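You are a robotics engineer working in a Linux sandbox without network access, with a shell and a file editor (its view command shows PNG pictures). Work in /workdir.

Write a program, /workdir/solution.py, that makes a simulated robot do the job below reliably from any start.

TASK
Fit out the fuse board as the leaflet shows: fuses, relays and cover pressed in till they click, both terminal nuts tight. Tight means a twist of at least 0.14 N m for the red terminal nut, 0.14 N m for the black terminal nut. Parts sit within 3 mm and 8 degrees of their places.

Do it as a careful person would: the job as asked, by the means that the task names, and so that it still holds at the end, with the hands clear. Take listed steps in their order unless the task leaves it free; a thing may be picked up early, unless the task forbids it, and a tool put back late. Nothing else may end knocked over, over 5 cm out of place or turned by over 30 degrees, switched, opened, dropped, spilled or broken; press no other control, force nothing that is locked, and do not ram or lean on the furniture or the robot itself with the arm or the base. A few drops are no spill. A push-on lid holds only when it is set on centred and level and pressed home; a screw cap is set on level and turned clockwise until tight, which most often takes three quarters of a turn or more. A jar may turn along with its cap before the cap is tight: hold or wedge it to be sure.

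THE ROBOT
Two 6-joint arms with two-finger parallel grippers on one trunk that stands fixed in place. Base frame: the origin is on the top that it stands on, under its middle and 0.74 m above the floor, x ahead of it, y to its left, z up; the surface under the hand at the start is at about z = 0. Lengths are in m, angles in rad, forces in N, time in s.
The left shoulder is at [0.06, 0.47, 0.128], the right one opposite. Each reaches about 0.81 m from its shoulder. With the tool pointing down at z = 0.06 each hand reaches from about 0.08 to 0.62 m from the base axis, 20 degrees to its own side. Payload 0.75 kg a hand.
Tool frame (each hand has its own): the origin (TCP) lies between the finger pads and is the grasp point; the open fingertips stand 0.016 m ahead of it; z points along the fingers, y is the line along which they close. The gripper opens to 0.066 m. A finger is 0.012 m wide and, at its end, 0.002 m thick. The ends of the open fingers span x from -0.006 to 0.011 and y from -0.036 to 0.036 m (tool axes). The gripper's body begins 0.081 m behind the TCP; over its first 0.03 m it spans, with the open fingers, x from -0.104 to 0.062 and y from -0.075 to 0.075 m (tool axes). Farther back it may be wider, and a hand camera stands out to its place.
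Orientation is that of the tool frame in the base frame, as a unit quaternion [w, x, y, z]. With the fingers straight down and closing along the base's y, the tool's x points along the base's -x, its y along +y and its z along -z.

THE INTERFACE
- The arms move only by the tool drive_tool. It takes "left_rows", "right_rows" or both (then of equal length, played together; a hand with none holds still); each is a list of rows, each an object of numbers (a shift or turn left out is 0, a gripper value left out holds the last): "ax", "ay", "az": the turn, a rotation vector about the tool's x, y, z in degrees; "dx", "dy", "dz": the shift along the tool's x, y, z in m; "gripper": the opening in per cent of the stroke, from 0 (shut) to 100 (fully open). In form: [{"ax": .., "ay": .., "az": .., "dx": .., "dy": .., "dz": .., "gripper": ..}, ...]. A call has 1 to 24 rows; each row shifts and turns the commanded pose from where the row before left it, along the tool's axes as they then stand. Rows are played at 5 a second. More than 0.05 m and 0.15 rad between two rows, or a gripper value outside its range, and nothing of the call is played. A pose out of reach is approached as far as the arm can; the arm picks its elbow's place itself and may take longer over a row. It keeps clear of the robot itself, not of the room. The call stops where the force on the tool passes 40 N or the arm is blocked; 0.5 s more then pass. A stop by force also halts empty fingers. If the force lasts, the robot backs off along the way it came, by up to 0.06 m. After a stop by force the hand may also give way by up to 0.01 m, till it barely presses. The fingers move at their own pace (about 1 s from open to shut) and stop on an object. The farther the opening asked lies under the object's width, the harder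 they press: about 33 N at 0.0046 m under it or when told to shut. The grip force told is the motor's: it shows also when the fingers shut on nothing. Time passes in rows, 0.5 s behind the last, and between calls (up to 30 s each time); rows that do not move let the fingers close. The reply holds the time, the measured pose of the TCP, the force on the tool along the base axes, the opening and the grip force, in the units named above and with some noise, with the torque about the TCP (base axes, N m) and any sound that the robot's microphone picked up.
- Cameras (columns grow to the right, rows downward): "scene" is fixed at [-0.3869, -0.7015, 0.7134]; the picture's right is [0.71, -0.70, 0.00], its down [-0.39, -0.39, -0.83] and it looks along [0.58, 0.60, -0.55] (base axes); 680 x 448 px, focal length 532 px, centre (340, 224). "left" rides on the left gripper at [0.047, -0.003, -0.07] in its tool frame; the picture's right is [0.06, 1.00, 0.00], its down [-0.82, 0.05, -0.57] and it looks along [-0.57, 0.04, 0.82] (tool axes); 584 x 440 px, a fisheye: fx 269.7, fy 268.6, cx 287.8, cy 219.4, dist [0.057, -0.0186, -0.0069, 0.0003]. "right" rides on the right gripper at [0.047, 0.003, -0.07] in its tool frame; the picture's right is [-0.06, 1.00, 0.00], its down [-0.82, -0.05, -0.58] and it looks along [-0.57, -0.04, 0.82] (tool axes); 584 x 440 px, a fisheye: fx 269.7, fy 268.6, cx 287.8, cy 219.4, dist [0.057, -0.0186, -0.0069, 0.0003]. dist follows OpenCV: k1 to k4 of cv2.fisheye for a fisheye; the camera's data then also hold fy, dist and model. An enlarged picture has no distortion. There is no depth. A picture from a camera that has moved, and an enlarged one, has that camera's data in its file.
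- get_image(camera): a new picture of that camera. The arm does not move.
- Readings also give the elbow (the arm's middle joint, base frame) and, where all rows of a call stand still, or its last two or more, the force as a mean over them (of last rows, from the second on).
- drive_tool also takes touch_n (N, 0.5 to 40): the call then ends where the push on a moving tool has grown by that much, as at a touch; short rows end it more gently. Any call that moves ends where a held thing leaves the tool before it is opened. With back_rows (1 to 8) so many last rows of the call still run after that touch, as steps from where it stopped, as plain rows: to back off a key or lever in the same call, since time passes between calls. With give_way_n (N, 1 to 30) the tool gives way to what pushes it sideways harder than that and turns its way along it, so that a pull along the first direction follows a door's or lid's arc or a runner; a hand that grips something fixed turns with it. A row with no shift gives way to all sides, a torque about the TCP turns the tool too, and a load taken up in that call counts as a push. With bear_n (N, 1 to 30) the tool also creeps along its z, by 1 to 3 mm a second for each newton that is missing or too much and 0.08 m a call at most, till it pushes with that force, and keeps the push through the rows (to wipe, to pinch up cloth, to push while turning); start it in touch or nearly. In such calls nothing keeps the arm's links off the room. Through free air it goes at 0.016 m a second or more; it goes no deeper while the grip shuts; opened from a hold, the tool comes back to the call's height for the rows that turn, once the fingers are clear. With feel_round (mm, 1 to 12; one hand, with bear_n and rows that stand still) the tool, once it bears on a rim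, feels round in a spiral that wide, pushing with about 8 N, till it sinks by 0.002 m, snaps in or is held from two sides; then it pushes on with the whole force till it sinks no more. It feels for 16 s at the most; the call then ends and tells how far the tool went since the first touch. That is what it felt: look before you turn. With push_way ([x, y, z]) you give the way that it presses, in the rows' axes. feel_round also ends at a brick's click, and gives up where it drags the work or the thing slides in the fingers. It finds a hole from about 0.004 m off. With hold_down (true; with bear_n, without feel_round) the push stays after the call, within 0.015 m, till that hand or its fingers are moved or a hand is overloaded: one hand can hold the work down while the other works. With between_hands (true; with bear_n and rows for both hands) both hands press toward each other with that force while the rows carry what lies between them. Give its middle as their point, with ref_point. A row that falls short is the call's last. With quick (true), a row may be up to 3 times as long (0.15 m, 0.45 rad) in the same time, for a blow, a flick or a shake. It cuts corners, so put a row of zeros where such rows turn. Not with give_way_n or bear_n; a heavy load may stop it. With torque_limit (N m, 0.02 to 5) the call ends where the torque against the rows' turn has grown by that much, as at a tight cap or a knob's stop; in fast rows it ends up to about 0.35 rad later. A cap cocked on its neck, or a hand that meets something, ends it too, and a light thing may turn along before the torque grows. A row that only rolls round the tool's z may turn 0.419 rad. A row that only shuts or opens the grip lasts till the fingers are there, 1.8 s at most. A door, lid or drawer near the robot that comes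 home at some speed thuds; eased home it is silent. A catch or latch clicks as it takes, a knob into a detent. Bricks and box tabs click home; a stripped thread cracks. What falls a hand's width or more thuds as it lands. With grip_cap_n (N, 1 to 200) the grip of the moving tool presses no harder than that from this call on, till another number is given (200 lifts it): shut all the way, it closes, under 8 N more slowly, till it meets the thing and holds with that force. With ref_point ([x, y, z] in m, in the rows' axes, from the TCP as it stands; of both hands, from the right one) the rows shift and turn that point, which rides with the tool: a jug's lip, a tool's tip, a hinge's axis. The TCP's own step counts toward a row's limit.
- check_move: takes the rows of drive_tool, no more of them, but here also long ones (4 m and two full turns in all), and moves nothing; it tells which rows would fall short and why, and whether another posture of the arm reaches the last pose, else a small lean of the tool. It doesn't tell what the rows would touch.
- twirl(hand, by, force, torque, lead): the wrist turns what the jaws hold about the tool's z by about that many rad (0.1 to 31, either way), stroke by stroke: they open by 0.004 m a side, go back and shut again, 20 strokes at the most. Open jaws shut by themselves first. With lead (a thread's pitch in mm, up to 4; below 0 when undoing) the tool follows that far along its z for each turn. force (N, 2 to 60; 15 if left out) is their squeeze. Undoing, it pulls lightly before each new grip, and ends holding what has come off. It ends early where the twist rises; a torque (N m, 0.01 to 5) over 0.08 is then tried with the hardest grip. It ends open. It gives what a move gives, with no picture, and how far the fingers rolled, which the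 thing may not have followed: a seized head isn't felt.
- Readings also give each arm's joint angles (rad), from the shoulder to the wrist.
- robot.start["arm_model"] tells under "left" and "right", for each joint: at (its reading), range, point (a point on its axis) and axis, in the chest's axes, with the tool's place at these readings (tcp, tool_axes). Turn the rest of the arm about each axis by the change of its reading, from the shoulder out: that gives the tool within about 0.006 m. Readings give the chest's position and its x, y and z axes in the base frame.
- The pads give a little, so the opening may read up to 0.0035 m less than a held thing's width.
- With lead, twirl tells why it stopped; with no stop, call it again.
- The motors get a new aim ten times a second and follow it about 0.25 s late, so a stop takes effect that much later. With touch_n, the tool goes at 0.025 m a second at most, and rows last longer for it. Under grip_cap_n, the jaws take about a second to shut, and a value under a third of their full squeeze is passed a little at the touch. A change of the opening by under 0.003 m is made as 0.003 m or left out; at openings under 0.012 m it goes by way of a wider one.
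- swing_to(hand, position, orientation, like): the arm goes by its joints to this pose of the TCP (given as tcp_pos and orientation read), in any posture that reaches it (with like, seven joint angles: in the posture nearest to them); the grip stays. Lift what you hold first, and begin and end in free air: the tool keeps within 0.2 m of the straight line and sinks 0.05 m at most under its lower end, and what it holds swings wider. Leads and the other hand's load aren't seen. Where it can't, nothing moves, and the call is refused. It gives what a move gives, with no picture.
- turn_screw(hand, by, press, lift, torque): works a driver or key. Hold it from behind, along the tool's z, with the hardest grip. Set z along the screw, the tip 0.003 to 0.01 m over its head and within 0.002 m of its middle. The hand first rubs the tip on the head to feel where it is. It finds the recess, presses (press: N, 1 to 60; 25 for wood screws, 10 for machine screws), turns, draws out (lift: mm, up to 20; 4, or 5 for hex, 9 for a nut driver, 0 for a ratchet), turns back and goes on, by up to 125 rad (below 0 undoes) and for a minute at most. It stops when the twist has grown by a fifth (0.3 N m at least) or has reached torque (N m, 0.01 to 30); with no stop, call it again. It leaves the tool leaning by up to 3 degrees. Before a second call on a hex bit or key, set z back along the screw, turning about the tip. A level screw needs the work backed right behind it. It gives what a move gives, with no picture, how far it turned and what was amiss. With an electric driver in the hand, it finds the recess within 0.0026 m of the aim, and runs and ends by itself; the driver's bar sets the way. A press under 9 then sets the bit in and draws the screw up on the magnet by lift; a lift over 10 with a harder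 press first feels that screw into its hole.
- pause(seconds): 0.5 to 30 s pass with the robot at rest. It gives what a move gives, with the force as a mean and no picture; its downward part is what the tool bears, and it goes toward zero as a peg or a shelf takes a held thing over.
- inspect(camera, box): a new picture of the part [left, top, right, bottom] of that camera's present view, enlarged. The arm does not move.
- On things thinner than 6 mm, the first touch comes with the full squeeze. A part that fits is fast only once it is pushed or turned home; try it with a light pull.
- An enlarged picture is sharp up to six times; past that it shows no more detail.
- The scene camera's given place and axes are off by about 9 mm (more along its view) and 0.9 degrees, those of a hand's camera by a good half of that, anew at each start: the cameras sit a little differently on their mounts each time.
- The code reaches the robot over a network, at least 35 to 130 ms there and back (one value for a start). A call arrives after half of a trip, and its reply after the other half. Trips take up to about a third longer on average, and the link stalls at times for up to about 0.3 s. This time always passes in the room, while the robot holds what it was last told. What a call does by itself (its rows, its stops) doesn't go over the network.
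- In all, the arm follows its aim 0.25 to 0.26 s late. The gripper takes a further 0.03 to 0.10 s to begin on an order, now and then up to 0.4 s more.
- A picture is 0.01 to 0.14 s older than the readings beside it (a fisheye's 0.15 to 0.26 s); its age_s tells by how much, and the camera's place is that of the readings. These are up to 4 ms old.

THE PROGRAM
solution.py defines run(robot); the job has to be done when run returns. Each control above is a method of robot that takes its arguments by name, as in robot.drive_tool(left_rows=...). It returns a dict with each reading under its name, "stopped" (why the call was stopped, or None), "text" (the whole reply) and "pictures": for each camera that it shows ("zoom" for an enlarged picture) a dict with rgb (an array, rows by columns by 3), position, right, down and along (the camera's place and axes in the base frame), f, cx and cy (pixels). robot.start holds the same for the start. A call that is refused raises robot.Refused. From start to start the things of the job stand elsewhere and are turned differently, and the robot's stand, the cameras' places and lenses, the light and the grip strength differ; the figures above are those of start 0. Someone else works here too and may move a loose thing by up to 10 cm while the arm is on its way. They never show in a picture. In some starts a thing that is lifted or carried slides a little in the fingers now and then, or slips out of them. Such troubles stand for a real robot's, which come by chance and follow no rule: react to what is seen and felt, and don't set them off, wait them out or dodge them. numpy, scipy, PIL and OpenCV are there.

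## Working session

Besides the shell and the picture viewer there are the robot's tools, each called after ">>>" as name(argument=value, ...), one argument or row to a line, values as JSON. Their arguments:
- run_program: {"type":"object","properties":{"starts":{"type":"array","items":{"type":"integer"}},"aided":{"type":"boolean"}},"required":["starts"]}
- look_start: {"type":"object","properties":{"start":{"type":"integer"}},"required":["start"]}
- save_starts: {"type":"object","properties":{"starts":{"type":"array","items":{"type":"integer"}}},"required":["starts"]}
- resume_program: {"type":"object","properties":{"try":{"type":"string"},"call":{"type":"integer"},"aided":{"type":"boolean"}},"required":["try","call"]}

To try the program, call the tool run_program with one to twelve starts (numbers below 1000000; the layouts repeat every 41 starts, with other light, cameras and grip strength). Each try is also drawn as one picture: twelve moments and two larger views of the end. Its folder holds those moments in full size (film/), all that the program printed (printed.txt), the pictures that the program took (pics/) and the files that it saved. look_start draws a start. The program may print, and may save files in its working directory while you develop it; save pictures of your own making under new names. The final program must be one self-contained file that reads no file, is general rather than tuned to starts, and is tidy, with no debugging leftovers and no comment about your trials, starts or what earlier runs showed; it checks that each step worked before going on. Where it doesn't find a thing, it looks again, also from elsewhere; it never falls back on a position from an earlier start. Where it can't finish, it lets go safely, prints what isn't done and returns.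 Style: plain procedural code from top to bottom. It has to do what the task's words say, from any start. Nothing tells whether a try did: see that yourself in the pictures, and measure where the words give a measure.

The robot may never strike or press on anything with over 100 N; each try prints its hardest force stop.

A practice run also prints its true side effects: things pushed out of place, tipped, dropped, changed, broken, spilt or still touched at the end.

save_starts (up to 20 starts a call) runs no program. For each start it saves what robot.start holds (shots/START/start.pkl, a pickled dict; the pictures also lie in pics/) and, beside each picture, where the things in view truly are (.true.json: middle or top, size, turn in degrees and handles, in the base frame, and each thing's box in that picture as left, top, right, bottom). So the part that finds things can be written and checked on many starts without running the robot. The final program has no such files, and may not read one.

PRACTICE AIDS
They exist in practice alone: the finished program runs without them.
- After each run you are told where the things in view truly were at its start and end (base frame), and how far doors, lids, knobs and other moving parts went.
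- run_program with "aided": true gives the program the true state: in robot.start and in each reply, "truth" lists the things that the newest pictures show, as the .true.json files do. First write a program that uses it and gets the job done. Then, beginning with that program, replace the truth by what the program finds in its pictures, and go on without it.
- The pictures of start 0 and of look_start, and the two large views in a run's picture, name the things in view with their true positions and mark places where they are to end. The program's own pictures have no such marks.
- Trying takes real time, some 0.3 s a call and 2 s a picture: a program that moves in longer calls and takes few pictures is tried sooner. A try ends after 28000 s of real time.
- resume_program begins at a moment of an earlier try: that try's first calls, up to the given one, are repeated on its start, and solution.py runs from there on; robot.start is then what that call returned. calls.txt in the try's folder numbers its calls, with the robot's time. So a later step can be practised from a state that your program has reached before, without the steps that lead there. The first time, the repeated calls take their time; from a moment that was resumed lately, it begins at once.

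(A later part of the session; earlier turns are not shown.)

```bash
cd /workdir/src; cat p1_arms.py p2_edges.py | head -600
```

```text
"""Fits out the fuse board: fuses, relays, terminal nuts and cover, in the leaflet's order.

The arms' readings are calibrated against the board, which is fixed. Each part is found with the
hand cameras, gripped so that it can be turned upright, measured in the fingers and put in.
Poses are 4 x 4 matrices in the base frame; lengths are in metres unless a name says otherwise.
"""
from types import SimpleNamespace as Record

import cv2
import numpy as np
from scipy.spatial.transform import Rotation

MM = 0.001
DEG = np.pi / 180
X, Y, Z = 0, 1, 2


class Setback(Exception):
    """A step did not work; it can be tried again after a new look."""


class Lost(Setback):
    """A search of the whole table did not find a part."""


# ---------------------------------------------------------------- poses

def spin(axis, angle):
    angle = np.asarray(angle, float)
    pose = np.tile(np.eye(4), angle.shape + (1, 1))
    i, j = (axis + 1) % 3, (axis + 2) % 3
    pose[..., i, i] = pose[..., j, j] = np.cos(angle)
    pose[..., j, i], pose[..., i, j] = np.sin(angle), -np.sin(angle)
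    return pose


def shift(x=0.0, y=0.0, z=0.0):
    pose = np.tile(np.eye(4), np.broadcast(x, y, z).shape + (1, 1))
    pose[..., 0, 3], pose[..., 1, 3], pose[..., 2, 3] = x, y, z
    return pose


def on_table(x, y, yaw):
    return shift(x, y) @ spin(Z, yaw)


def from_twist(twist):
    """The pose of a rotation vector followed by a translation."""
    twist = np.asarray(twist, float)
    pose = shift(twist[..., 3], twist[..., 4], twist[..., 5])
    pose[..., :3, :3] = Rotation.from_rotvec(twist[..., :3]).as_matrix()
    return pose


def to_twist(pose):
    return np.concatenate([Rotation.from_matrix(pose[..., :3, :3]).as_rotvec(), pose[..., :3, 3]], -1)


def inverse(pose):
    return np.linalg.inv(pose)


def carry(pose, points):
    return points @ np.swapaxes(pose[..., :3, :3], -1, -2) + pose[..., None, :3, 3]


def length(vectors):
    return np.linalg.norm(vectors, axis=-1)


def unit(vectors):
    return vectors / np.maximum(length(vectors), 1e-12)[..., None]


def apart(first, second):
    """Distance and angle between two poses."""
    twist = to_twist(inverse(first) @ second)
    return length(twist[..., 3:]), length(twist[..., :3])


def grid(*axes):
    return [values.ravel() for values in np.meshgrid(*axes, indexing="ij")]


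# ---------------------------------------------------------------- kinematics

UPPER_ARM, ELBOW_SET, FOREARM, HAND = 0.30594, 0.1974, 0.3, 0.2
JOINT_LOW = np.array([-2.6, -1.6, 0.3, -2.9, 0.3, -2.95])
JOINT_HIGH = np.array([2.6, 1.12, 2.9, 2.9, 2.12, 2.95])
STIFFNESS = np.array([70.0, 290.0, 230.0, 65.0, 105.0, 30.0])
FRICTION = np.array([2.2, 6.5, 6.3, 2.0, 1.8, 1.0]) * 1e-3
ELBOW_SLACK = np.array([0, 0, 0.015, 0, 0, 0])
STROKE = 0.066

# An arm's errors: joint offsets, sag under gravity, the camera's mount and the arm's foot.
OFFSETS, SAG, MOUNT, FOOT = slice(0, 6), slice(6, 10), slice(10, 16), slice(16, 22)
ERROR_SPREAD = np.r_[[0.035] * 6, 0.002, 0.003, 0.01, 0.01, [0.008] * 3, 0.004, 0.004, 0.006,
                     [0.003] * 3, 0.003, 0.003, 0.001]
NO_ERRORS = np.zeros(22)


def droop(joints, errors):
    """How far each joint truly is from its reading."""
    _, shoulder, elbow, roll, pitch, _ = np.moveaxis(joints, -1, 0)
    slope = shoulder + elbow
    hand = np.cos(pitch) * np.sin(slope) + np.sin(pitch) * np.cos(roll) * np.cos(slope)
    on_elbow = 3.2 * np.sin(slope) + 0.5 * hand
    loads = [6.0 * np.sin(shoulder + ELBOW_SET) + on_elbow - 4.0, on_elbow - 3.0,
             -0.5 * np.sin(slope) * np.sin(pitch) * np.sin(roll),
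             0.5 * (np.cos(slope) * np.sin(pitch) + np.sin(slope) * np.cos(pitch) * np.cos(roll))]
    result = np.zeros_like(joints) + errors[OFFSETS]
    result[..., 1:5] += np.stack(loads, -1) * errors[SAG]
    return result


def link_poses(arm, joints, errors=None):
    """Upper arm, forearm and tool at these joint readings."""
    errors = arm.errors if errors is None else errors
    angles = np.moveaxis(joints + droop(joints, errors), -1, 0)
    upper = arm.shoulder @ from_twist(errors[FOOT]) @ spin(Z, angles[0]) @ spin(Y, angles[1] + ELBOW_SET)
    fore = upper @ shift(z=UPPER_ARM) @ spin(Y, angles[2] - ELBOW_SET)
    tool = fore @ shift(z=FOREARM) @ spin(Z, angles[3]) @ spin(Y, angles[4]) @ spin(Z, angles[5]) @ shift(z=HAND)
    return upper, fore, tool


def tool_pose(arm, joints=None, errors=None):
    return link_poses(arm, arm.joints if joints is None else joints, errors)[2]


def corner_angle(side, base, opposite):
    """An angle of a triangle; it goes negative where the sides are too short to meet."""
    cosine = (side ** 2 + base ** 2 - opposite ** 2) / (2 * side * base)
    return np.arccos(np.clip(cosine, -1, 1)) - np.arccosh(np.maximum(cosine, 1))


def solve_joints(arm, tool, errors=None):
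    """The joint readings that bring the tool to a pose; they pass their limits where it is out of reach."""
    errors = arm.errors if errors is None else errors
    wrist = inverse(arm.shoulder @ from_twist(errors[FOOT])) @ tool @ shift(z=-HAND)
    x, y, z = np.moveaxis(wrist[..., :3, 3], -1, 0)
    span, lean, waist = length(wrist[..., :3, 3]), np.arctan2(np.hypot(x, y), z), np.arctan2(y, x)
    upper, fore = lean - corner_angle(UPPER_ARM, span, FOREARM), lean + corner_angle(FOREARM, span, UPPER_ARM)
    rest = spin(Y, -fore) @ spin(Z, -waist) @ wrist
    angles = np.stack([waist, upper - ELBOW_SET, fore - upper + ELBOW_SET,
                       np.arctan2(rest[..., 1, 2], rest[..., 0, 2]), np.arccos(np.clip(rest[..., 2, 2], -1, 1)),
                       np.arctan2(rest[..., 2, 1], -rest[..., 2, 0])], -1)
    return angles - droop(angles - errors[OFFSETS], errors)


def joint_room(joints):
    """The distance from the nearest joint limit; negative beyond it."""
    return np.minimum(joints - JOINT_LOW, JOINT_HIGH - joints).min(-1)


def push_lead(arm, joints, force):
    """How far the soft joints must be led for the tool to push with this force."""
    moved = tool_pose(arm, joints + 1e-5 * np.eye(6))[:, :3, 3] - tool_pose(arm, joints)[:3, 3]
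    return moved @ force / 1e-5 / STIFFNESS


# ---------------------------------------------------------------- motion

def camera_frame(picture):
    pose = shift(*picture["position"])
    axes = np.array([picture["right"], picture["down"], picture["along"]]).T
    pose[:3, :3] = Rotation.from_matrix(axes).as_matrix()
    return pose


def take_readings(arm, reply):
    w, x, y, z = reply[arm.name + "_orientation"]
    tool = shift(*reply[arm.name + "_tcp_pos"])
    tool[:3, :3] = Rotation.from_quat([x, y, z, w]).as_matrix()
    arm.joints = solve_joints(arm, tool, NO_ERRORS)
    arm.width = reply[arm.name + "_grip_width"]
    arm.twist = reply[arm.name + "_wrist_torque"][2]
    arm.bearing = reply[arm.name + "_wrist_force"][2]
    arm.stopped = reply["stopped"] or ("out of reach" if "out of reach" in reply["text"] else None)
    arm.sounds.append(str(reply.get("heard", "")))


def make_arm(robot, name, side, sounds):
    arm = Record(robot=robot, name=name, side=side, shoulder=shift(0.06, 0.47 * side, 0.128),
                 rest=np.array([-0.12 * side, -0.75, 1.75, 0, 1.5, 0]), errors=NO_ERRORS.copy(),
                 held=None, in_hand=None, plan=None, sounds=sounds, verdicts={})
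    take_readings(arm, robot.start)
    arm.aim = arm.joints
    arm.mount = inverse(tool_pose(arm)) @ camera_frame(robot.start["pictures"][name])
    return arm


def steps_along(arm, path):
    poses = tool_pose(arm, path, NO_ERRORS)
    return to_twist(inverse(poses[:-1]) @ poses[1:])


def as_rows(steps):
    return [dict(zip(("ax", "ay", "az", "dx", "dy", "dz"), map(float, np.r_[step[:3] / DEG, step[3:]]))) for step in steps]


def rows_through(arm, aims, pace):
    """Rows that take the commanded pose from the arm's aim through these joint values."""
    rows = []
    for start, end in zip([arm.aim, *aims], aims):
        count = 1
        while True:
            steps = steps_along(arm, np.linspace(start, end, count + 1))
            excess = max(length(steps[:, 3:]).max() / (0.047 * pace), length(steps[:, :3]).max() / 0.145,
                         np.abs(end - start).max() / count / 0.16)
            if excess <= 1:
                break
            count = max(count + 1, int(count * excess))
        rows += as_rows(steps)
    return rows


def allowed(arm, route):
    """Whether the robot lets the arm run through these joint values: it keeps the hand well off the arm's foot and the trunk."""
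    hands = carry(tool_pose(arm, np.array(route)), np.array([[0, 0, 0], [0, 0, -HAND]]))
    if max(joints[2] for joints in route) < 2.1 and hands[..., 0].min() > 0.1:
        return True
    legs = [np.linspace(start, end, 24 // len(route) + 1)[1:] for start, end in zip([arm.aim, *route], route)]
    rows, key = as_rows(steps_along(arm, np.vstack([arm.aim, *legs]))), np.round([arm.aim, *route], 3).tobytes()
    if key not in arm.verdicts:
        try:
            arm.verdicts[key] = "fall short" not in arm.robot.check_move(**{arm.name + "_rows": rows})["text"]
        except arm.robot.Refused:
            arm.verdicts[key] = False
    return arm.verdicts[key]


def drive(arm, aims, opening=None, pace=1.0, **options):
    """Command a list of joint values. Tells whether the arm got through without a stop."""
    rows = rows_through(arm, aims, pace)
    if opening is not None:
        rows[0]["gripper"] = float(np.clip(100 * opening / STROKE, 0, 100))
    for first in range(0, len(rows), 24):
        take_readings(arm, arm.robot.drive_tool(**{arm.name + "_rows": rows[first:first + 24]}, **options))
        if arm.stopped:
            arm.aim = arm.joints
            return False
    arm.aim = aims[-1]
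    return True


def led_aims(arm, path):
    """The commands that take the joints along a path against their friction."""
    pull, aims = np.zeros(6), []
    for joints, step in zip(path, np.diff([arm.joints, *path], axis=0)):
        pull = np.clip(pull + step / 0.0015, -1, 1)
        load = 6.0 * np.sin(joints[1] + ELBOW_SET) + 3.2 * np.sin(joints[1] + joints[2])
        aims.append(joints + pull * (FRICTION + 0.001 * abs(load) * np.eye(6)[1]))
    return aims


def follow(arm, path, opening=None, pace=1.0, in_air=True):
    """Run along joint readings and come to rest at the last, with the friction's lead taken off.

    The commanded pose drifts, so in free air the readings tell where it has got to.
    """
    aims = led_aims(arm, path)
    last_step = aims[-1] - (aims[-2] if len(aims) > 1 else arm.aim)
    if np.abs(last_step).max() > 0.06:
        aims.insert(-1, aims[-1] - last_step * 0.03 / np.abs(last_step).max())
    if not drive(arm, aims + [aims[-1], path[-1]], opening, pace):
        if arm.stopped != "out of reach" or apart(tool_pose(arm), tool_pose(arm, path[-1]))[0] > 0.005:
            raise Setback(f"the {arm.name} arm was stopped: {arm.stopped}")
    if in_air:
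        arm.aim = arm.joints + np.clip(0.2 * (path[-1] - arm.joints), -FRICTION / 2, FRICTION / 2)


def straight(arm, goal, step=0.012):
    """Joint readings along the straight way of the tool to a pose."""
    start = tool_pose(arm)
    twist = to_twist(inverse(start) @ goal)
    count = int(max(length(twist[3:]) / step, length(twist[:3]) / 0.1)) + 1
    path = solve_joints(arm, start @ from_twist(np.arange(1, count + 1)[:, None] / count * twist))
    if joint_room(path).min() < -0.07:
        raise Setback(f"the {arm.name} arm cannot reach there")
    return path


def glide(arm, goal, opening=None, tolerance=np.inf):
    """Move the tool straight and correct its place to within a tolerance; where it bears on something, stop pushing."""
    for slack in (1, 1, 1.3, 1.7, 2.2, 3):
        follow(arm, straight(arm, goal), opening)
        tool = tool_pose(arm)
        if arm.bearing > 8 and tool[2, 3] > goal[2, 3] + MM:
            drive(arm, [arm.aim + push_lead(arm, arm.joints, np.array([0, 0, arm.bearing]))])
            arm.aim = arm.joints
            return
        if length((goal - tool)[:3, 3] * [1, 1, 0.6]) < slack * tolerance:
            return
        if apart(tool, goal)[1] < 0.6 * DEG:
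            goal = shift(*(goal - tool)[:3, 3]) @ tool


def rise(arm, height):
    """Lift the tool straight up or, where the arm is too stretched for that, from the shoulder."""
    goal = shift(z=height) @ tool_pose(arm)
    if joint_room(solve_joints(arm, goal)) > -0.05:
        glide(arm, goal)
    else:
        follow(arm, [arm.joints - 2 * height * np.eye(6)[1]])


def creep(arm, goal):
    """Move the tool slowly and straight where it may be in touch with something."""
    follow(arm, straight(arm, goal, step=0.003), in_air=False)


def set_fingers(arm, opening, squeeze=200):
    reply = arm.robot.drive_tool(**{arm.name + "_rows": [{"gripper": float(100 * opening / STROKE)}]},
                                 grip_cap_n=squeeze)
    take_readings(arm, reply)


# ---------------------------------------------------------------- cameras

def project(lens, points):
    """Pixels of points given in the fisheye camera's frame."""
    radius = np.maximum(np.hypot(points[..., 0], points[..., 1]), 1e-9)
    angle = np.minimum(np.arctan2(radius, points[..., 2]), 1.45)
    scale = angle * np.polyval(lens.bend, angle ** 2) / radius
    return lens.centre + lens.focal * points[..., :2] * scale[..., None]


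def sight_rays(lens, pixels):
    flat = (pixels - lens.centre) / lens.focal
    angle = radius = np.maximum(length(flat), 1e-9)
    for _ in range(8):
        angle = np.minimum(radius / np.polyval(lens.bend, angle ** 2), 1.45)
    return np.concatenate([flat * (np.sin(angle) / radius)[..., None], np.cos(angle)[..., None]], -1)


def camera_pose(arm, joints, errors=None):
    errors = arm.errors if errors is None else errors
    return tool_pose(arm, joints, errors) @ arm.mount @ from_twist(errors[MOUNT])


def pixels_of(view, points):
    return project(view.lens, carry(inverse(view.pose), points))


def point_at_height(view, pixels, height):
    rays = sight_rays(view.lens, np.asarray(pixels, float)) @ view.pose[:3, :3].T
    return view.pose[:3, 3] + rays * ((height - view.pose[2, 3]) / np.minimum(rays[..., 2:], -1e-3))


def sample(image, pixels):
    pixels = np.asarray(pixels, np.float32)
    values = cv2.remap(image, pixels.reshape(len(pixels), -1, 2), None, cv2.INTER_LINEAR)
    return values.reshape(pixels.shape[:-1] + image.shape[2:])


def blur(image, sigma):
    return cv2.GaussianBlur(image, (0, 0), sigma)


def grown(mask, pixels):
    return cv2.dilate(mask.astype(np.uint8), cv2.getStructuringElement(cv2.MORPH_ELLIPSE, (2 * pixels + 1,) * 2)) > 0


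def closed(mask, pixels):
    return ~grown(~grown(mask, pixels), pixels)


def opened(mask, pixels):
    return ~closed(~mask, pixels)


def paint_hull(mask, pixels, value, grow=0):
    hull = cv2.convexHull(np.round(pixels).astype(np.int32))
    cv2.fillConvexPoly(mask, hull, value)
    if grow:
        cv2.polylines(mask, [hull], True, value, 2 * grow)


def finger_points(width, depths, across):
    """For each finger, points on its inner and outer side at these depths behind its tip, in the tool frame."""
    depth, share, outer = grid(depths, across, [0, 1])
    x = (1 - share) * (-0.6 * MM - 0.38 * depth) + share * (9.7 * MM + 0.2 * depth)
    y = width / 2 + np.where(outer, 1.5 * MM + 0.44 * depth, 0.1 * np.maximum(depth - 0.012, 0))
    return [np.stack([x, sign * y, 16.3 * MM - depth], -1) for sign in (-1, 1)]


def make_view(arm, picture):
    lens = Record(focal=np.array([picture["f"], picture["fy"]]), centre=np.array([picture["cx"], picture["cy"]]),
                  bend=np.r_[picture["dist"][::-1], 1.0])
    rgb = picture["rgb"].astype(np.float32)
    joints = solve_joints(arm, camera_frame(picture) @ inverse(arm.mount), NO_ERRORS)
    view = Record(arm=arm, joints=joints, width=arm.width, lens=lens, rgb=rgb,
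                  grey=blur(np.log(rgb.mean(2) + 12), 0.7))
    place_view(view)
    return view


def place_view(view):
    """Work out, with the present calibration, where a view was taken and what the fingers hide."""
    view.pose = camera_pose(view.arm, view.joints)
    view.free = np.zeros(view.grey.shape, np.float32)
    cv2.circle(view.free, tuple(int(c) for c in view.lens.centre), 298, 1, -1)
    tool = tool_pose(view.arm, view.joints)
    for points, side in zip(finger_points(view.width, np.arange(0, 0.08, 0.005), [0, 0.5, 1]), (-1, 1)):
        knuckle = np.stack(grid([0.0, 0.028], side * (view.width / 2 + np.array([0.015, 0.06])), [-0.03, -0.06]), -1)
        for hull in (points, np.vstack([points[-48:], knuckle])):
            paint_hull(view.free, pixels_of(view, carry(tool, hull)), 0, 2)


def look(arm):
    reply = arm.robot.get_image(camera=arm.name)
    arm.sounds.append(str(reply.get("heard", "")))
    return make_view(arm, reply["pictures"][arm.name])


# ---------------------------------------------------------------- edge models
# A model lists points on edges, with the two faces that meet there and the way the picture
# changes across the edge (1 rising, -1 falling, 0 not used) as an outline and as a crease.

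def edge_samples(start, end, first, second, signs, step):
    count = max(1, int(length(end - start) / step))
    return [[*(start + (end - start) * (k + 0.5) / count), *unit(end - start), *first, *second, *signs]
            for k in range(count)]


def prism_edges(corners_mm, bottom_mm, top_mm, top=(1, 0), bottom=(1, 0), sides=(1, 0), step_mm=4):
    corners = np.c_[corners_mm, np.zeros(len(corners_mm))] * MM
    following = np.roll(corners, -1, 0)
    normals = np.cross(unit(following - corners), [0, 0, 1])
    up, samples = np.array([0, 0, 1.0]), []
    low, high = up * bottom_mm * MM, up * top_mm * MM
    for start, end, normal, before in zip(corners, following, normals, np.roll(normals, 1, 0)):
        samples += edge_samples(start + high, end + high, up, normal, top, step_mm * MM)
        samples += edge_samples(start + low, end + low, normal, -up, bottom, step_mm * MM)
        samples += edge_samples(start + low, start + high, before, normal, sides, step_mm * MM)
    samples = np.array(samples)
    return samples[samples[:, 12:].any(1)]


def box(x, y, half_x, half_y, bottom, top):
    """Lowest and highest corner of a box given in millimetres."""
    return np.array([[x - half_x, y - half_y, bottom], [x + half_x, y + half_y, top]]) * MM


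def box_corners(solid):
    return np.stack(grid(*solid.T), -1)


def box_edges(solid, **signs):
    (x0, y0, z0), (x1, y1, z1) = solid / MM
    return prism_edges([(x0, y0), (x1, y0), (x1, y1), (x0, y1)], z0, z1, **signs)


def circle(x, y, radius, count=24):
    angles = np.arange(count) * 2 * np.pi / count
    return np.c_[x + radius * np.cos(angles), y + radius * np.sin(angles)]


def make_model(edges, solids=(), rounding=0.0, grazing=0.0):
    """grazing: a face seen at less than this slope mirrors its surroundings, so that its outline is not used."""
    return Record(edges=np.vstack(edges), solids=np.reshape(solids, (-1, 2, 3)), rounding=rounding, grazing=grazing)


def finger_model(width):
    """The outlines of both fingers as their hand's camera sees them."""
    lines = [([-0.3, -0.2, 16.3], [-17.2, 4.7, -28.7], [-0.5, -1, 0], 2.5), ([0.7, 0, 16.3], [8.4, 0, 16.3], [0, -1, 0], 1.2),
             ([9.42, 0, 16.3], [15.85, 14.35, -15.7], [1, 1, 0], 2.0)]
    samples = []
    for mirror in ([1, -1, 1], [1, 1, 1]):
        for start, end, outward, step in lines:
            start, end = (np.array([start, end]) * MM + [0, width / 2, 0]) * mirror
            out = unit(np.cross(end - start, [0.047, 0, -0.069] - start))
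            out *= np.sign(out @ np.multiply(outward, mirror))
            toward = np.cross(out, unit(end - start))
            toward *= np.sign(toward @ ([0.047, 0, -0.069] - start))
            samples += edge_samples(start, end, unit(out + toward), unit(out - toward), (1, 0), step * MM)
    return make_model([samples])


def hidden_by(solids, points, eye):
    toward = unit(eye - points) + 1e-9
    crossings = (solids[None] - (points + toward * 1.2 * MM)[:, None, None]) / toward[:, None, None]
    return (crossings.max(2).min(2) > np.maximum(crossings.min(2).max(2), 0)).any(1)


def visible_edges(model, pose, view, free):
    """The edge points in sight: pixels, directions across them, their signs, and how they move with the pose."""
    seen = inverse(view.pose) @ pose
    eye = inverse(seen)[:3, 3]
    points, along, first, second, signs = np.split(model.edges, [3, 6, 9, 12], 1)
    facing = [(unit(eye - points) * face).sum(1) for face in (first, second)]
    outline = (facing[0] > 0) != (facing[1] > 0)
    sign = np.where(outline, signs[:, 0] * (np.maximum(*facing) > model.grazing), signs[:, 1] * (np.minimum(*facing) > 0.25))
    pixels = project(view.lens, carry(seen, points))
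    keep = (sign != 0) & (sample(free, pixels) > 0.99) & (pixels > 4).all(1) & (pixels < np.array(free.shape[::-1]) - 5).all(1)
    keep[keep] = ~hidden_by(model.solids, points[keep], eye)
    away = np.where(outline[:, None], second + first, second - first)[keep]
    points, pixels = points[keep], pixels[keep]
    motion = np.stack([project(view.lens, carry(seen, points + 1e-6 * e)) - pixels for e in np.eye(3)], -1) / 1e-6
    across = unit(np.einsum("nij,nj->ni", motion, along[keep]))[:, ::-1] * [1, -1]
    across *= np.sign(np.einsum("ni,nij,nj->n", across, motion, away))[:, None]
    slope = np.einsum("ni,nij->nj", across, motion)
    pixels = pixels + across * (model.rounding * outline[keep] * length(slope))[:, None]
    return Record(pixels=pixels, across=across, sign=sign[keep], outline=outline[keep],
                  slopes=np.c_[np.cross(points, slope), slope])


def edge_offsets(image, edges, reach, faintest):
    """How far the picture's edge lies from each edge point, in pixels; NaN where there is none."""
    if len(edges.pixels) == 0:
        return np.zeros(0)
    steps = np.arange(-reach - 1, reach + 1.1, 0.5)
    line = edges.pixels[:, None] + steps[:, None] * edges.across[:, None]
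    along = edges.across[:, None, ::-1] * [1, -1]
    profile = sum(sample(image, line + k * along) for k in (-1.2, 0, 1.2)) / 3
    rise = profile[:, 2:] - profile[:, :-2]
    rise = length(rise) if rise.ndim == 3 else rise * edges.sign[:, None]
    peak = (rise[:, 1:-1] >= rise[:, :-2]) & (rise[:, 1:-1] > rise[:, 2:]) & (rise[:, 1:-1] > faintest)
    merit = peak * np.sqrt(np.abs(rise[:, 1:-1])) * np.exp(-(steps[2:-2] / reach) ** 2)
    rows, best = np.arange(len(rise)), merit.argmax(1)
    left, middle, right = (rise[rows, best + k] for k in range(3))
    offsets = steps[best + 2] + 0.25 * (left - right) / np.minimum(left - 2 * middle + right, -1e-9)
    return np.where(peak.any(1), offsets, np.nan)


def fit_edges(model, pose, shots, reaches, spread, faintest=0.03, axes=None):
    """Fit a model to (view, image, free mask) shots. spread: how far the pose may go, as a twist in some pose's axes."""
    turn = np.eye(6) if axes is None else np.kron(np.eye(2), (inverse(axes) @ pose)[:3, :3])
    start, prior = pose, turn.T / np.square(spread) @ turn
    for reach in reaches:
        found = [visible_edges(model, pose, view, free) for view, _, free in shots]
        offsets = np.concatenate([edge_offsets(shot[1], edges, reach, faintest) for shot, edges in zip(shots, found)])
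        slopes = np.vstack([edges.slopes for edges in found])[np.isfinite(offsets)]
        total, offsets = len(offsets), offsets[np.isfinite(offsets)]
        gone, step = to_twist(inverse(start) @ pose), np.zeros(6)
        for _ in range(4):
            weights = 1 / (1 + ((offsets - slopes @ step) / max(0.5, reach / 4)) ** 2) / (0.3 + reach / 4) ** 2
            knowledge = slopes.T * weights @ slopes
            step = np.linalg.solve(knowledge + prior, slopes.T * weights @ offsets - prior @ gone)
        pose = pose @ from_twist(step)
    matched = int((np.abs(offsets - slopes @ step) < 0.7).sum())
    return Record(pose=pose, knowledge=knowledge, matched=matched, share=matched / max(total, 1))


def search_edges(model, guesses, shot, reach, count=3):
    """Slide each guessed pose over the picture; return the few poses whose edges then lie best."""
    view, image, free = shot
    soft = blur(image, 2.0)
    gradients = [cv2.Sobel(soft, -1, *order) / 8 * free for order in ((1, 0), (0, 1))]
    moves = np.stack(grid(*[np.arange(-reach, reach + 1, 2.0)] * 2), -1)
    results = []
    for guess in guesses:
        edges = visible_edges(model, guess, view, np.ones_like(free))
        some = slice(None, None, len(edges.pixels) // 120 + 1)
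        spots, across = edges.pixels[some] + moves[:, None], (edges.across * edges.sign[:, None])[some]
        if len(across):
            rise = sample(gradients[0], spots) * across[:, 0] + sample(gradients[1], spots) * across[:, 1]
            scores = np.clip(rise, -0.06, 0.06).mean(1)
            before, after = sight_rays(view.lens, edges.pixels.mean(0) + np.array([[0, 0], moves[scores.argmax()]]))
            turn = from_twist(np.r_[np.cross(before, after), 0, 0, 0])
            results.append((scores.max(), view.pose @ turn @ inverse(view.pose) @ guess))
    return [pose for _, pose in sorted(results, key=lambda result: -result[0])[:count]]
```

```bash
cd /workdir/src; cat p3_things.py p4_space.py p5_survey.py
```

```text
# ---------------------------------------------------------------- the things of the job
# The board's frame has its origin on the table under the board's middle, x toward the studs
# and y toward the back row. Sizes are in millimetres.

SLOTS = [(-106 + 33 * column, row) for row in (24, -24) for column in range(4)]
SOCKETS = [(40, -26), (40, 26)]
STUDS = [(110, -36), (110, 36)]
BOARD_BASE = box(0, 0, 139.6, 71.5, 0, 17.9)
BOARD_TABS = [box(side * 150.7, 0, 11.1, 11.9, 0, 3.9) for side in (-1, 1)]
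HOUSINGS = ([box(x, y, 6.58, 17.9, 26, 38.45) for x, y in SLOTS]
            + [box(x, y, 17.55, 14.6, 26, 41.4) for x, y in SOCKETS])
BOARD = make_model(
    [box_edges(solid, bottom=(0, 0), sides=(0, 0), step_mm=5) for solid in [BOARD_BASE, *BOARD_TABS]]
    + [box_edges(solid, top=(1, -1), sides=(0, 0), step_mm=3.2) for solid in HOUSINGS]
    + [box_edges(solid, top=(-1, crease), bottom=(0, 0), sides=(0, 0), step_mm=step) for solid, crease, step in
       [(box(-28, 0, 100, 60, 20, 24), 0, 5), (box(131.7, -18.1, 5, 2.5, 17, 17.9), -1, 2.5)]]
    + [prism_edges(circle(*stud, radius), 20, top, top=(-1, crease), bottom=(0, 0), sides=(0, 0))
       for stud, radius, top, crease in [(STUDS[0], 8.05, 29.4, -1), (STUDS[1], 13.1, 26.9, 0)]],
    [BOARD_BASE, *HOUSINGS])
BOARD_OUTLINE = make_model([box_edges(BOARD_BASE, step_mm=5)] + [box_edges(solid, step_mm=12) for solid in HOUSINGS],
                           BOARD.solids)
STUD_SOLIDS = [box(x, y, half, half, 0, top) for x, y in STUDS for half, top in ((13, 29.5), (3, 43))]
BOARD_SOLIDS = [box(0, 0, 140, 72, 0, 20), box(-28, 0, 100, 60, 0, 26), box(0, 0, 162, 12, 0, 4.5), *HOUSINGS,
                box(0, 0, 155, 4, 0, 7), *STUD_SOLIDS]
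RACK_SOLIDS = [box(-280, -10, 75, 60, 0, 8)] + [box(-332.5 + 35 * column, row, 6.6, 18.1, 0, 21) for column in range(4) for row in (20, -40)]

# The leaflet's frame has its origin under the sheet's middle and y pointing away from the reader.
LEAFLET_SHEET = shift(y=-0.0965) @ spin(X, 63.2 * DEG)
LEAFLET_FACE = box(0, 150, 215, 152, 0, 0)
LEAFLET_SOLID = box(0, 150, 215, 155, -150, 2)


def rectangle(half_x, half_y):
    return np.array([(-half_x, -half_y), (half_x, -half_y), (half_x, half_y), (-half_x, half_y)])


def make_kind(name, core, half_height, rounding, legs, **more):
    """A kind of part, in a frame at the middle of the body that is gripped, with z up as it sits on the board.

    core and half_height: the body without its rounded edges; legs: boxes for the rest of the part.
    rest: its pose on the table; ends: the turns that leave its body looking the same;
    entry, catch, dip: the heights over its seat at which it meets the board, above which it counts as
    caught on a rim, and to which it is lowered before it is pressed.
    """
    hull = np.vstack([np.c_[core, np.full(len(core), z)] for z in (-half_height, half_height)]) * MM
    half = hull.max(0) + rounding * MM
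    solids = [np.array([-half, half]), *legs]
    skin = [np.stack(grid(*[np.linspace(low, high, int((high - low) / 0.02) + 2) for low, high in solid.T]), -1) for solid in solids]
    lying = [shift(z=half[0]) @ spin(Y, 90 * DEG)] if name in ("relay", "terminal nut") else []
    return Record(name=name, rests=[more["rest"], *lying], half=half, hull=hull, solids=solids, skin=np.vstack(skin), **more,
                  model=make_model([prism_edges(core, -half_height, half_height, step_mm=1.5)], (), rounding * MM, 0.4 * (name == "fuse")),
                  legs=make_model([box_edges(leg, step_mm=1.5) for leg in legs], solids[:1]))


BLADE_Y, COLLAR_HEIGHT = 8, 4 * MM
FUSE = make_kind("fuse", rectangle(3.2, 13.2), 9.2, 1.3, [box(0, y, 0.4, 4, -23.5, -10.5) for y in (-BLADE_Y, BLADE_Y)],
                 rest=shift(z=4.5 * MM) @ spin(Y, 90 * DEG), ends=spin(Y, np.arange(2) * np.pi), entry=12.5 * MM, catch=10.3 * MM, dip=4 * MM)
RELAY = make_kind("relay", rectangle(13.2, 10.2), 12.2, 0.8, [box(0, 0, 10.7, 9.3, -23, -13)],
                  rest=shift(z=23 * MM), ends=spin(Y, np.arange(4) * np.pi / 2), entry=15.5 * MM, catch=2 * MM, dip=-MM)
NUT = make_kind("terminal nut", circle(0, 0, 11.1), 5.3, 0.7, [box(0, 0, 7, 7, -10, -6)],
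                rest=shift(z=10 * MM), ends=spin(Y, np.arange(2) * np.pi), entry=13.1 * MM, catch=9.5 * MM, dip=6.5 * MM)
COVER = make_kind("cover", rectangle(23.5, 5.5), 6.5, 1.5, [box(0, 0, 103.5, 63.5, -57, -8)],
                  rest=shift(z=57 * MM), ends=spin(Y, np.zeros(1)), entry=6 * MM, catch=3 * MM, dip=0)
NUT_HOLE = make_model([prism_edges(circle(0, 0, 3.2), 5, 6, top=(1, 1), bottom=(0, 0), sides=(0, 0))])
COVER.model = make_model([box_edges(COVER.solids[1], step_mm=3)])

# What the leaflet asks for, in its order: colour, kind and seat on the board.
FUSE_COLOURS = ["blue", "red", "orange", "green", "yellow", "green", "yellow", "orange"]
STEPS = ([(colour, FUSE, (*slot, 49.2)) for colour, slot in zip(FUSE_COLOURS, SLOTS)]
         + [(colour, RELAY, (*socket, 49)) for colour, socket in zip(("cream", "black"), SOCKETS)]
         + [(colour, NUT, (*stud, 39.4)) for colour, stud in zip(("black", "red"), STUDS)]
         + [("clear", COVER, (-28, 0, 77))])


# ---------------------------------------------------------------- room to move

def spheres(x, y, z, radius):
    return np.stack(grid(x, y, z, [radius]), -1) * MM


HAND_BODY = np.vstack([
    spheres([-13, 13], np.linspace(-65, 65, 9), [-93], 15), spheres([-84, -62, -40], [-8, 8], [-110], 24),
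    spheres([-70], [0], [-140], 30), spheres([50], [-6, 6], [-84], 17), spheres([0], [0], [-135, -165, -200], 45)])
HAND_CORNERS = np.array([[-0.084, 0, -0.11], [-0.07, 0, -0.14], [0, 0.065, -0.093], [0, -0.065, -0.093]])
FOREARM_BODY = spheres([0], [0], np.linspace(0, 260, 7), 42)
FOOT_PLATE = box(0, 0, 102, 42.3, -128, -118)


def finger_spheres(width):
    tips = finger_points(width, np.array([0, 3, 6, 10, 14, 19, 24, 30]) * MM, np.linspace(0, 1, 5))
    roots = finger_points(width, np.arange(38, 80, 9) * MM, np.linspace(0, 1, 5))
    return np.vstack([np.c_[points, np.full(len(points), radius)]
                      for group, radius in ((tips, 0), (roots, 5 * MM)) for points in group])


def obstacle(pose, solid, rounding=0.0):
    middle = pose @ shift(*solid.mean(0))
    half = (solid[1] - solid[0]) / 2
    return Record(inward=inverse(middle), half=half, rounding=rounding, middle=middle[:3, 3],
                  reach=np.abs(middle[:3, :3]) @ half + rounding + 0.04)


def foot_plates(arm):
    """The four poses of the strips that make up an arm's eight-sided foot."""
    return arm.shoulder @ from_twist(arm.errors[FOOT]) @ spin(Z, np.arange(4) * 45 * DEG)


def obstacles_for(job, arm, ignore=None, planning=False):
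    """All that an arm must keep clear of. Plans reckon with the other arm at rest."""
    other = job.arms[1] if arm is job.arms[0] else job.arms[0]
    upper, fore, tool = link_poses(other, other.rest if planning else other.joints)
    found = [obstacle(upper, box(0, 0, 0, 0, 0, 306), 0.06), obstacle(fore, box(0, 0, 0, 0, 0, 300), 0.06),
             obstacle(tool, box(-20, 0, 80, 70, -200, 0), 0.03),
             obstacle(np.eye(4), box(0, 0, 0, 0, 0, 900), 0.028), obstacle(np.eye(4), box(0, 0, 22, 22, 0, 60), 0.028),
             obstacle(arm.shoulder, box(-50, 0, 75, 25, -128, 0), 0.05)]
    found += [obstacle(pose, FOOT_PLATE, 0.003) for pose in foot_plates(arm)]
    found += [obstacle(pose, solid) for pose, solids in job.fixtures.values() for solid in solids]
    return found + [obstacle(part.pose, solid) for part in job.parts
                    if part.pose is not None and part is not ignore and part is not arm.held
                    for solid in part.kind.solids]


def gaps(centres, radii, obstacles, floor=0.0):
    """The least distance of each set of spheres from the table and the obstacles, up to 4 cm."""
    points, sizes = centres.reshape(-1, 3), np.broadcast_to(radii, centres.shape[:-1]).ravel()
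    gap = np.minimum(points[:, 2] - sizes - floor, 0.04)
    low, high = points.min(0) - sizes.max(), points.max(0) + sizes.max()
    x, y, z = np.ascontiguousarray(points.T)
    for thing in obstacles:
        if (thing.middle + thing.reach < low).any() or (thing.middle - thing.reach > high).any():
            continue
        near = np.flatnonzero(z - sizes < thing.middle[2] + thing.reach[2])
        near = near[(np.abs(x[near] - thing.middle[0]) < thing.reach[0] + sizes[near])
                    & (np.abs(y[near] - thing.middle[1]) < thing.reach[1] + sizes[near])]
        beyond = np.abs(carry(thing.inward, points[near])) - thing.half
        distance = length(np.maximum(beyond, 0)) + np.minimum(beyond.max(1), 0)
        gap[near] = np.minimum(gap[near], distance - thing.rounding - sizes[near])
    return gap.reshape(centres.shape[:-1]).min(-1)


def clearance(arm, joints, width, obstacles, load=None, fingers=True):
    """The room around the arm at each set of joint readings; load: points of a held part, in the tool frame."""
    result = np.full(len(joints), -1.0)
    usable = joint_room(joints) > -0.1
    if usable.any():
        _, fore, tool = link_poses(arm, joints[usable])
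        hand = np.vstack([HAND_BODY] + [finger_spheres(width)] * fingers + ([] if load is None else [np.c_[load, 0 * load[:, 0]]]))
        centres = np.concatenate([carry(tool, hand[:, :3]), carry(fore, FOREARM_BODY[:, :3])], 1)
        corners = carry(inverse(fore) @ tool, HAND_CORNERS)
        off_forearm = 2 * (length(corners - np.clip(corners, [0, 0, 0], [0, 0, 0.26])).min(1) - 0.055)
        result[usable] = np.minimum(off_forearm, gaps(centres, np.r_[hand[:, 3], FOREARM_BODY[:, 3]], obstacles))
    return result


def load_of(arm):
    return None if arm.held is None else carry(arm.in_hand, arm.held.kind.skin)


def effort(start, goal):
    return (np.abs(goal - start) * [2, 2, 2, 1, 1, 0.6]).sum(-1)


def route_is_free(arm, route, obstacles, margin):
    """Whether a route keeps a margin from everything, but for its ends, where the margin grows."""
    joints = np.vstack([np.linspace(start, end, int(effort(start, end) / 0.09) + 2) for start, end in zip(route, route[1:])])
    room = clearance(arm, joints, arm.width, obstacles, load_of(arm))
    needed = np.minimum(room[0] + margin * effort(joints[0], joints), room[-1] + margin * effort(joints[-1], joints))
    return (room >= np.minimum(needed - 0.002, margin)).all() and (room[1:-1] > -1).all()


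def ways_out(arm, joints):
    """Postures above and behind a posture."""
    tool, ways = tool_pose(arm, joints), np.array([0.03, 0.07, 0.14])
    raised = solve_joints(arm, np.concatenate([shift(z=ways) @ tool, tool @ shift(z=-ways)]))
    lifted = joints - np.outer([0.02, 0.15, 0.35, 0.6], np.eye(6)[1])
    return [way for way in [*raised, *lifted, joints - 0.25 * np.eye(6)[4]] if joint_room(way) > -0.05]


def travel(job, arm, goal, opening=None):
    """Go to a set of joint readings, lifting the arm over whatever is in the way."""
    obstacles = obstacles_for(job, arm)
    for margin in (0.025, 0.008, 0.002):
        exits, entries = ([way for way in ways_out(arm, end) if route_is_free(arm, [end, way], obstacles, margin)]
                          for end in (arm.joints, goal))
        routes = sorted(([first, last] for first in exits for last in entries),
                        key=lambda route: effort(np.array([arm.joints, *route]), np.array([*route, goal])).sum())
        for index in job.random.integers(len(routes), size=120) if routes else ():
            first, last = routes[index]
            middle = first + job.random.uniform(0.2, 0.8) * (last - first) + job.random.normal([0, -0.3, 0, 0, 0, 0], 0.35)
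            routes.append([first, np.clip(middle, JOINT_LOW, JOINT_HIGH), last])
        for route in [[], *routes]:
            if route_is_free(arm, [arm.joints, *route, goal], obstacles, margin) and allowed(arm, [*route, goal]):
                return follow(arm, [*route, goal], opening)
    raise Setback(f"the {arm.name} arm finds no free way")


def use(job, arm):
    """Get the other arm out of this one's way."""
    other = job.arms[1] if arm is job.arms[0] else job.arms[0]
    if effort(other.joints, other.rest) > 0.4:
        travel(job, other, other.rest)


def viewpoints(arm, target, distance, slants):
    """Joint readings from which the camera sees a point just above the fingertips, and the camera's places."""
    bearing, slant, roll = grid(np.arange(12) * 30 * DEG, np.array(slants) * DEG, np.arange(18) * 20 * DEG)
    camera = (shift(*target) @ spin(Z, bearing) @ spin(Y, slant) @ shift(z=distance)
              @ spin(X, np.pi) @ spin(Z, roll) @ spin(X, -17 * DEG))
    joints = solve_joints(arm, camera @ inverse(arm.mount @ from_twist(arm.errors[MOUNT])))
    reachable = joint_room(joints) > 0.05
    return joints[reachable], camera[reachable, :3, 3]


# ---------------------------------------------------------------- calibration on the board

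def misfits(arm, sightings, values):
    """How badly a place of the board and a set of the arm's errors explain each sighting."""
    joints, errors = np.array([s.joints for s in sightings]), values[3:]
    tools = tool_pose(arm, joints, errors)
    objects = np.where(np.array([s.of_board for s in sightings])[:, None, None], on_table(*values[:3]), tools)
    seen = tools @ arm.mount @ from_twist(errors[MOUNT]) @ np.array([s.seen for s in sightings])
    return np.einsum("nij,nj->ni", np.array([s.weight for s in sightings]), to_twist(inverse(seen) @ objects))


def calibrate(job):
    """Find the board's place and the arms' errors that best explain all sightings of the board and the fingers."""
    values = np.r_[job.board_place, job.arms[0].errors, job.arms[1].errors]
    prior = np.r_[1, 1, 1, ERROR_SPREAD ** -2, ERROR_SPREAD ** -2]
    for tolerated in (1000, 15, 5):
        normal, pull = np.diag(prior), -prior * np.r_[0, 0, 0, values[3:]]
        for arm, own in zip(job.arms, (np.r_[0:25], np.r_[0:3, 25:47])):
            sightings = [s for s in job.sightings if s.arm is arm]
            if sightings:
                now = misfits(arm, sightings, values[own])
                slopes = np.stack([misfits(arm, sightings, values[own] + 1e-6 * e) - now for e in np.eye(25)], -1) / 1e-6
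                trust = 1 / (1 + (length(now) / tolerated) ** 2)
                normal[np.ix_(own, own)] += np.einsum("n,nki,nkj->ij", trust, slopes, slopes)
                pull[own] -= np.einsum("n,nki,nk->i", trust, slopes, now)
        values = values + np.linalg.solve(normal, pull)
    job.board_place, job.board = values[:3], on_table(*values[:3])
    job.arms[0].errors, job.arms[1].errors = values[3:].reshape(2, -1)


def add_sighting(job, view, fit, of_board):
    floor = np.diag(np.r_[[0.08 * DEG] * 3, [0.3 * MM if of_board else 0.1 * MM] * 3] ** 2)
    doubt = 4 * inverse(fit.knowledge + np.eye(6)) + floor
    job.sightings.append(Record(arm=view.arm, joints=view.joints, of_board=of_board,
                                seen=inverse(view.pose) @ fit.pose, weight=np.linalg.cholesky(inverse(doubt)).T))


def sight_fingers(job, view):
    """Calibrate the camera's mount on the open fingers."""
    model, shot, tool = finger_model(view.width), (view, view.grey, np.ones_like(view.free)), tool_pose(view.arm, view.joints)
    depth, turn = grid(np.arange(-15, 16, 3) * MM, np.array([-1.5, 0, 1.5]) * DEG)
    fits = [fit_edges(model, guess, [shot], [6, 4, 3, 2, 1.5], np.r_[[0.02] * 3, [0.005] * 3], 0.1)
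            for guess in search_edges(model, tool @ shift(z=depth) @ spin(Z, turn), shot, 44)]
    best = max(fits, key=lambda fit: fit.matched)
    if best.share > 0.6:
        add_sighting(job, view, best, False)
    return best


def board_shot(job, view):
    """A view with the parts that may hide the board masked out."""
    free = view.free.copy()
    for part in job.parts:
        if part.pose is not None and part.kind is not COVER:
            pose = tool_pose(view.arm, view.joints) @ view.arm.in_hand if part is view.arm.held else part.pose
            paint_hull(free, pixels_of(view, carry(pose, part.kind.skin)), 0, 2)
    return view, view.grey, free


def fit_board(job, view, wide=False):
    """Where the board is as this view has it, or None."""
    shot = board_shot(job, view)

    def best_fit(guesses):
        fits = [fit_edges(BOARD, guess, [shot], [5, 4, 3, 3, 2, 2, 1.5], np.r_[[0.05] * 3, [0.02] * 3]) for guess in guesses]
        return max(fits, key=lambda fit: fit.matched * fit.share)

    if len(visible_edges(BOARD, job.board, view, shot[2]).pixels) < (330 if wide else 140):
        return None
    if wide:
        height, yaw = grid(np.arange(-2, 3) * 0.008, np.arange(-4, 5) * 2 * DEG)
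        best = best_fit(search_edges(BOARD_OUTLINE, job.board @ shift(z=height) @ spin(Z, yaw), shot, 44, 4))
        best = best_fit(best.pose @ shift(x=np.array([-0.033, 0, 0.033])))
    else:
        best = best_fit([job.board, *search_edges(BOARD, [job.board], shot, 8)])
    return best if best.share > 0.62 and best.matched > 100 else None


# ---------------------------------------------------------------- maps of the table

MAP_STEP = 0.003
MAP_X, MAP_Y = np.arange(-0.1, 0.72, MAP_STEP), np.arange(-0.62, 0.68, MAP_STEP)


def table_map(views, images, height):
    """The views' images laid on a level plane and merged; rows run along x and columns along y."""
    points = np.stack(np.meshgrid(MAP_X, MAP_Y, [height], indexing="ij"), -1)[:, :, 0]
    total, weights = 0, 0
    for view, image in zip(views, images):
        pixels = pixels_of(view, points)
        weight = sample(view.free, pixels) * unit(view.pose[:3, 3] - points)[..., 2] ** 6
        total, weights = total + weight * sample(image, pixels), weights + weight
    return (total / (weights + 0.002)).astype(np.float32)


def best_rectangle(evidence, size, yaws, region):
    """The place and turn at which a rectangle stands out most from its surroundings in a table map."""
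    x, y = np.meshgrid(MAP_X, MAP_Y, indexing="ij")
    allowed = (x > region[0]) & (x < region[1]) & (y > region[2]) & (y < region[3])
    reach = np.arange(-70, 71) * MAP_STEP
    best = -np.inf, None
    for yaw in yaws:
        along = np.abs(reach[:, None] * np.cos(yaw) + reach * np.sin(yaw)) - size[0] / 2
        across = np.abs(reach * np.cos(yaw) - reach[:, None] * np.sin(yaw)) - size[1] / 2
        beyond = np.maximum(along, across)
        inside, around = beyond < 0, (beyond > 0) & (beyond < 0.02)
        kernel = (inside / inside.sum() - 0.7 * around / around.sum()).astype(np.float32)
        scores = np.where(allowed, cv2.filter2D(evidence, -1, kernel), -np.inf)
        if scores.max() > best[0]:
            best = scores.max(), np.array([x.flat[scores.argmax()], y.flat[scores.argmax()], yaw])
    return best


def darkness(view):
    return np.clip((np.percentile(view.grey, 80) - view.grey) / 0.8, 0, 1)


def centred_on_print(views, sheet):
    """Slide the leaflet sideways until its four columns of pictures lie where the views show them."""
    across, up = np.meshgrid(np.arange(-0.28, 0.281, 0.004), np.arange(0.03, 0.25, 0.008))
    spots = carry(sheet, np.stack([across, up, 0 * up], -1))
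    shades = np.array([sample(darkness(view), pixels_of(view, spots)) for view in views])
    weights = np.array([sample(view.free, pixels_of(view, spots)) * (unit(view.pose[:3, 3] - spots) @ sheet[:3, 2]) ** 2
                        for view in views])
    profile = (weights * shades).sum((0, 1)) / (weights.sum((0, 1)) + 0.1)
    scores = np.convolve(profile, 0.3 - np.cos(np.linspace(-4 * np.pi, 4 * np.pi, 103)), "valid")
    return sheet @ shift(x=across[0, 51 + scores.argmax()])


def find_leaflet(job, views):
    """Find the leaning plane on which the views agree about the print, and the sheet's place along it."""
    across, up = np.meshgrid(np.arange(-0.48, 0.48, 0.008), np.arange(0.025, 0.28, 0.008))
    points = np.stack([across, up, 0 * up], -1)
    prints = [np.clip(blur(view.grey, 2) - blur(view.grey, 7), -0.15, 0.15) * (blur(view.free, 7) > 0.97) for view in views]

    def agreement(x, yaw):
        spots = carry(on_table(x, 0, yaw) @ LEAFLET_SHEET, points)
        seen = np.array([sample(image, pixels_of(view, spots)) for view, image in zip(views, prints)])
        columns = ((seen.sum(0) ** 2 - (seen ** 2).sum(0)) / np.maximum((seen != 0).sum(0), 1)).sum(0)
        return np.convolve(columns, np.ones(52), "same")

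    x, yaw = 0.6, -90 * DEG
    for step, count in ((0.014, 10), (0.004, 3)):
        steps = np.arange(-count, count + 1) * step
        x, yaw = max(zip(*grid(x + steps, yaw + 3.5 * steps[np.abs(steps) < 0.08])), key=lambda place: agreement(*place).max())
    sums = agreement(x, yaw)
    sheet = on_table(x, 0, yaw) @ shift(x=across[0, sums > 0.95 * sums.max()].mean()) @ LEAFLET_SHEET
    job.fixtures["leaflet"], job.leaflet_found = (centred_on_print(views, sheet), [LEAFLET_SOLID]), True


# ---------------------------------------------------------------- looking around

def sight_board(job, view):
    """Let a view improve the calibration, if the board or the open fingers show in it."""
    seen = [sighting.of_board for sighting in job.sightings if sighting.arm is view.arm]
    if seen.count(False) < 3 and view.width > 0.06:
        sight_fingers(job, view)
        calibrate(job)
        place_view(view)
    if "board" not in job.fixtures:
        evidence = table_map([view], [darkness(view)], 0.02)
        _, job.board_place = best_rectangle(evidence, (0.28, 0.144), np.arange(-126, -53, 3) * DEG, (0.15, 0.5, -0.3, 0.3))
        job.board = on_table(*job.board_place)
    fit = fit_board(job, view, wide=seen.count(True) < 3)
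    if fit is not None:
        add_sighting(job, view, fit, True)
        calibrate(job)
        job.fixtures["board"] = job.board, BOARD_SOLIDS + RACK_SOLIDS
        place_view(view)
    return fit


def glance(job, arm, target, distance, slants, unlike=(), room=0.02):
    """Look at a point from the handiest free place, and from another side than the given views. None if there is none."""
    joints, eyes = viewpoints(arm, target, distance, slants)
    costs = effort(arm.joints, joints) + 0.3 / (joint_room(joints) + 0.2) + job.random.normal(0, 0.6 * job.setbacks, len(joints))
    for view in unlike:
        costs += 60 * np.maximum(unit(eyes - target) @ unit(view.pose[:3, 3] - target) - 0.75, 0)
    obstacles, order = obstacles_for(job, arm, planning=True), np.argsort(costs)
    for first in range(0, len(order), 40):
        some = order[first:first + 40]
        sight_lines = target + np.linspace(0.03 / distance, 1, 14)[:, None] * (eyes[some] - target)[:, None]
        free = clearance(arm, joints[some], STROKE, obstacles, load_of(arm)) > room
        free &= (gaps(sight_lines, 0, obstacles) > 0.004) | (gaps(target[None, None], 0, obstacles, -1) < -0.012)
        for goal in joints[some[free]]:
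            if allowed(arm, [arm.rest, goal + ELBOW_SLACK]):
                use(job, arm)
                travel(job, arm, goal, None if arm.held else STROKE)
                view = look(arm)
                sight_board(job, view)
                view.balanced, view.blobs, view.target = balanced(job, view), {}, target
                return view
    return None


def survey(job):
    """Calibrate both arms on the board and find the leaflet. Returns the views taken."""
    job.fixtures = {"leaflet": (on_table(0.47, 0, -90 * DEG) @ LEAFLET_SHEET, [LEAFLET_SOLID * [2.5, 1, 1]]),
                    "unseen": (np.eye(4), [box(300, 0, 400, 700, -70, 70)])}
    views = []
    for arm in job.arms:
        own = []
        for _ in range(9):
            seen = sum(sighting.of_board and sighting.arm is arm for sighting in job.sightings)
            if seen >= 4:
                break
            target = job.board[:3, 3] + [0, 0, 0.03] if seen else np.r_[job.random.normal([0.3, -0.03], 0.02 * len(own)), 0]
            view = glance(job, arm, target, 0.23 if seen else 0.35, [10, 25, 40] if seen else [5, 15], own[-3:])
            own += [view] if view else []
        if seen < 2:
            raise Setback(f"the {arm.name} hand's camera does not find the board")
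        views += own + [glance(job, arm, np.array([0.56, 0.08 * arm.side, 0.08]), 0.36, [35, 50])]
    views = [view for view in views if view]
    for view in views:
        place_view(view)
    find_leaflet(job, views)
    del job.fixtures["unseen"]
    return views
```

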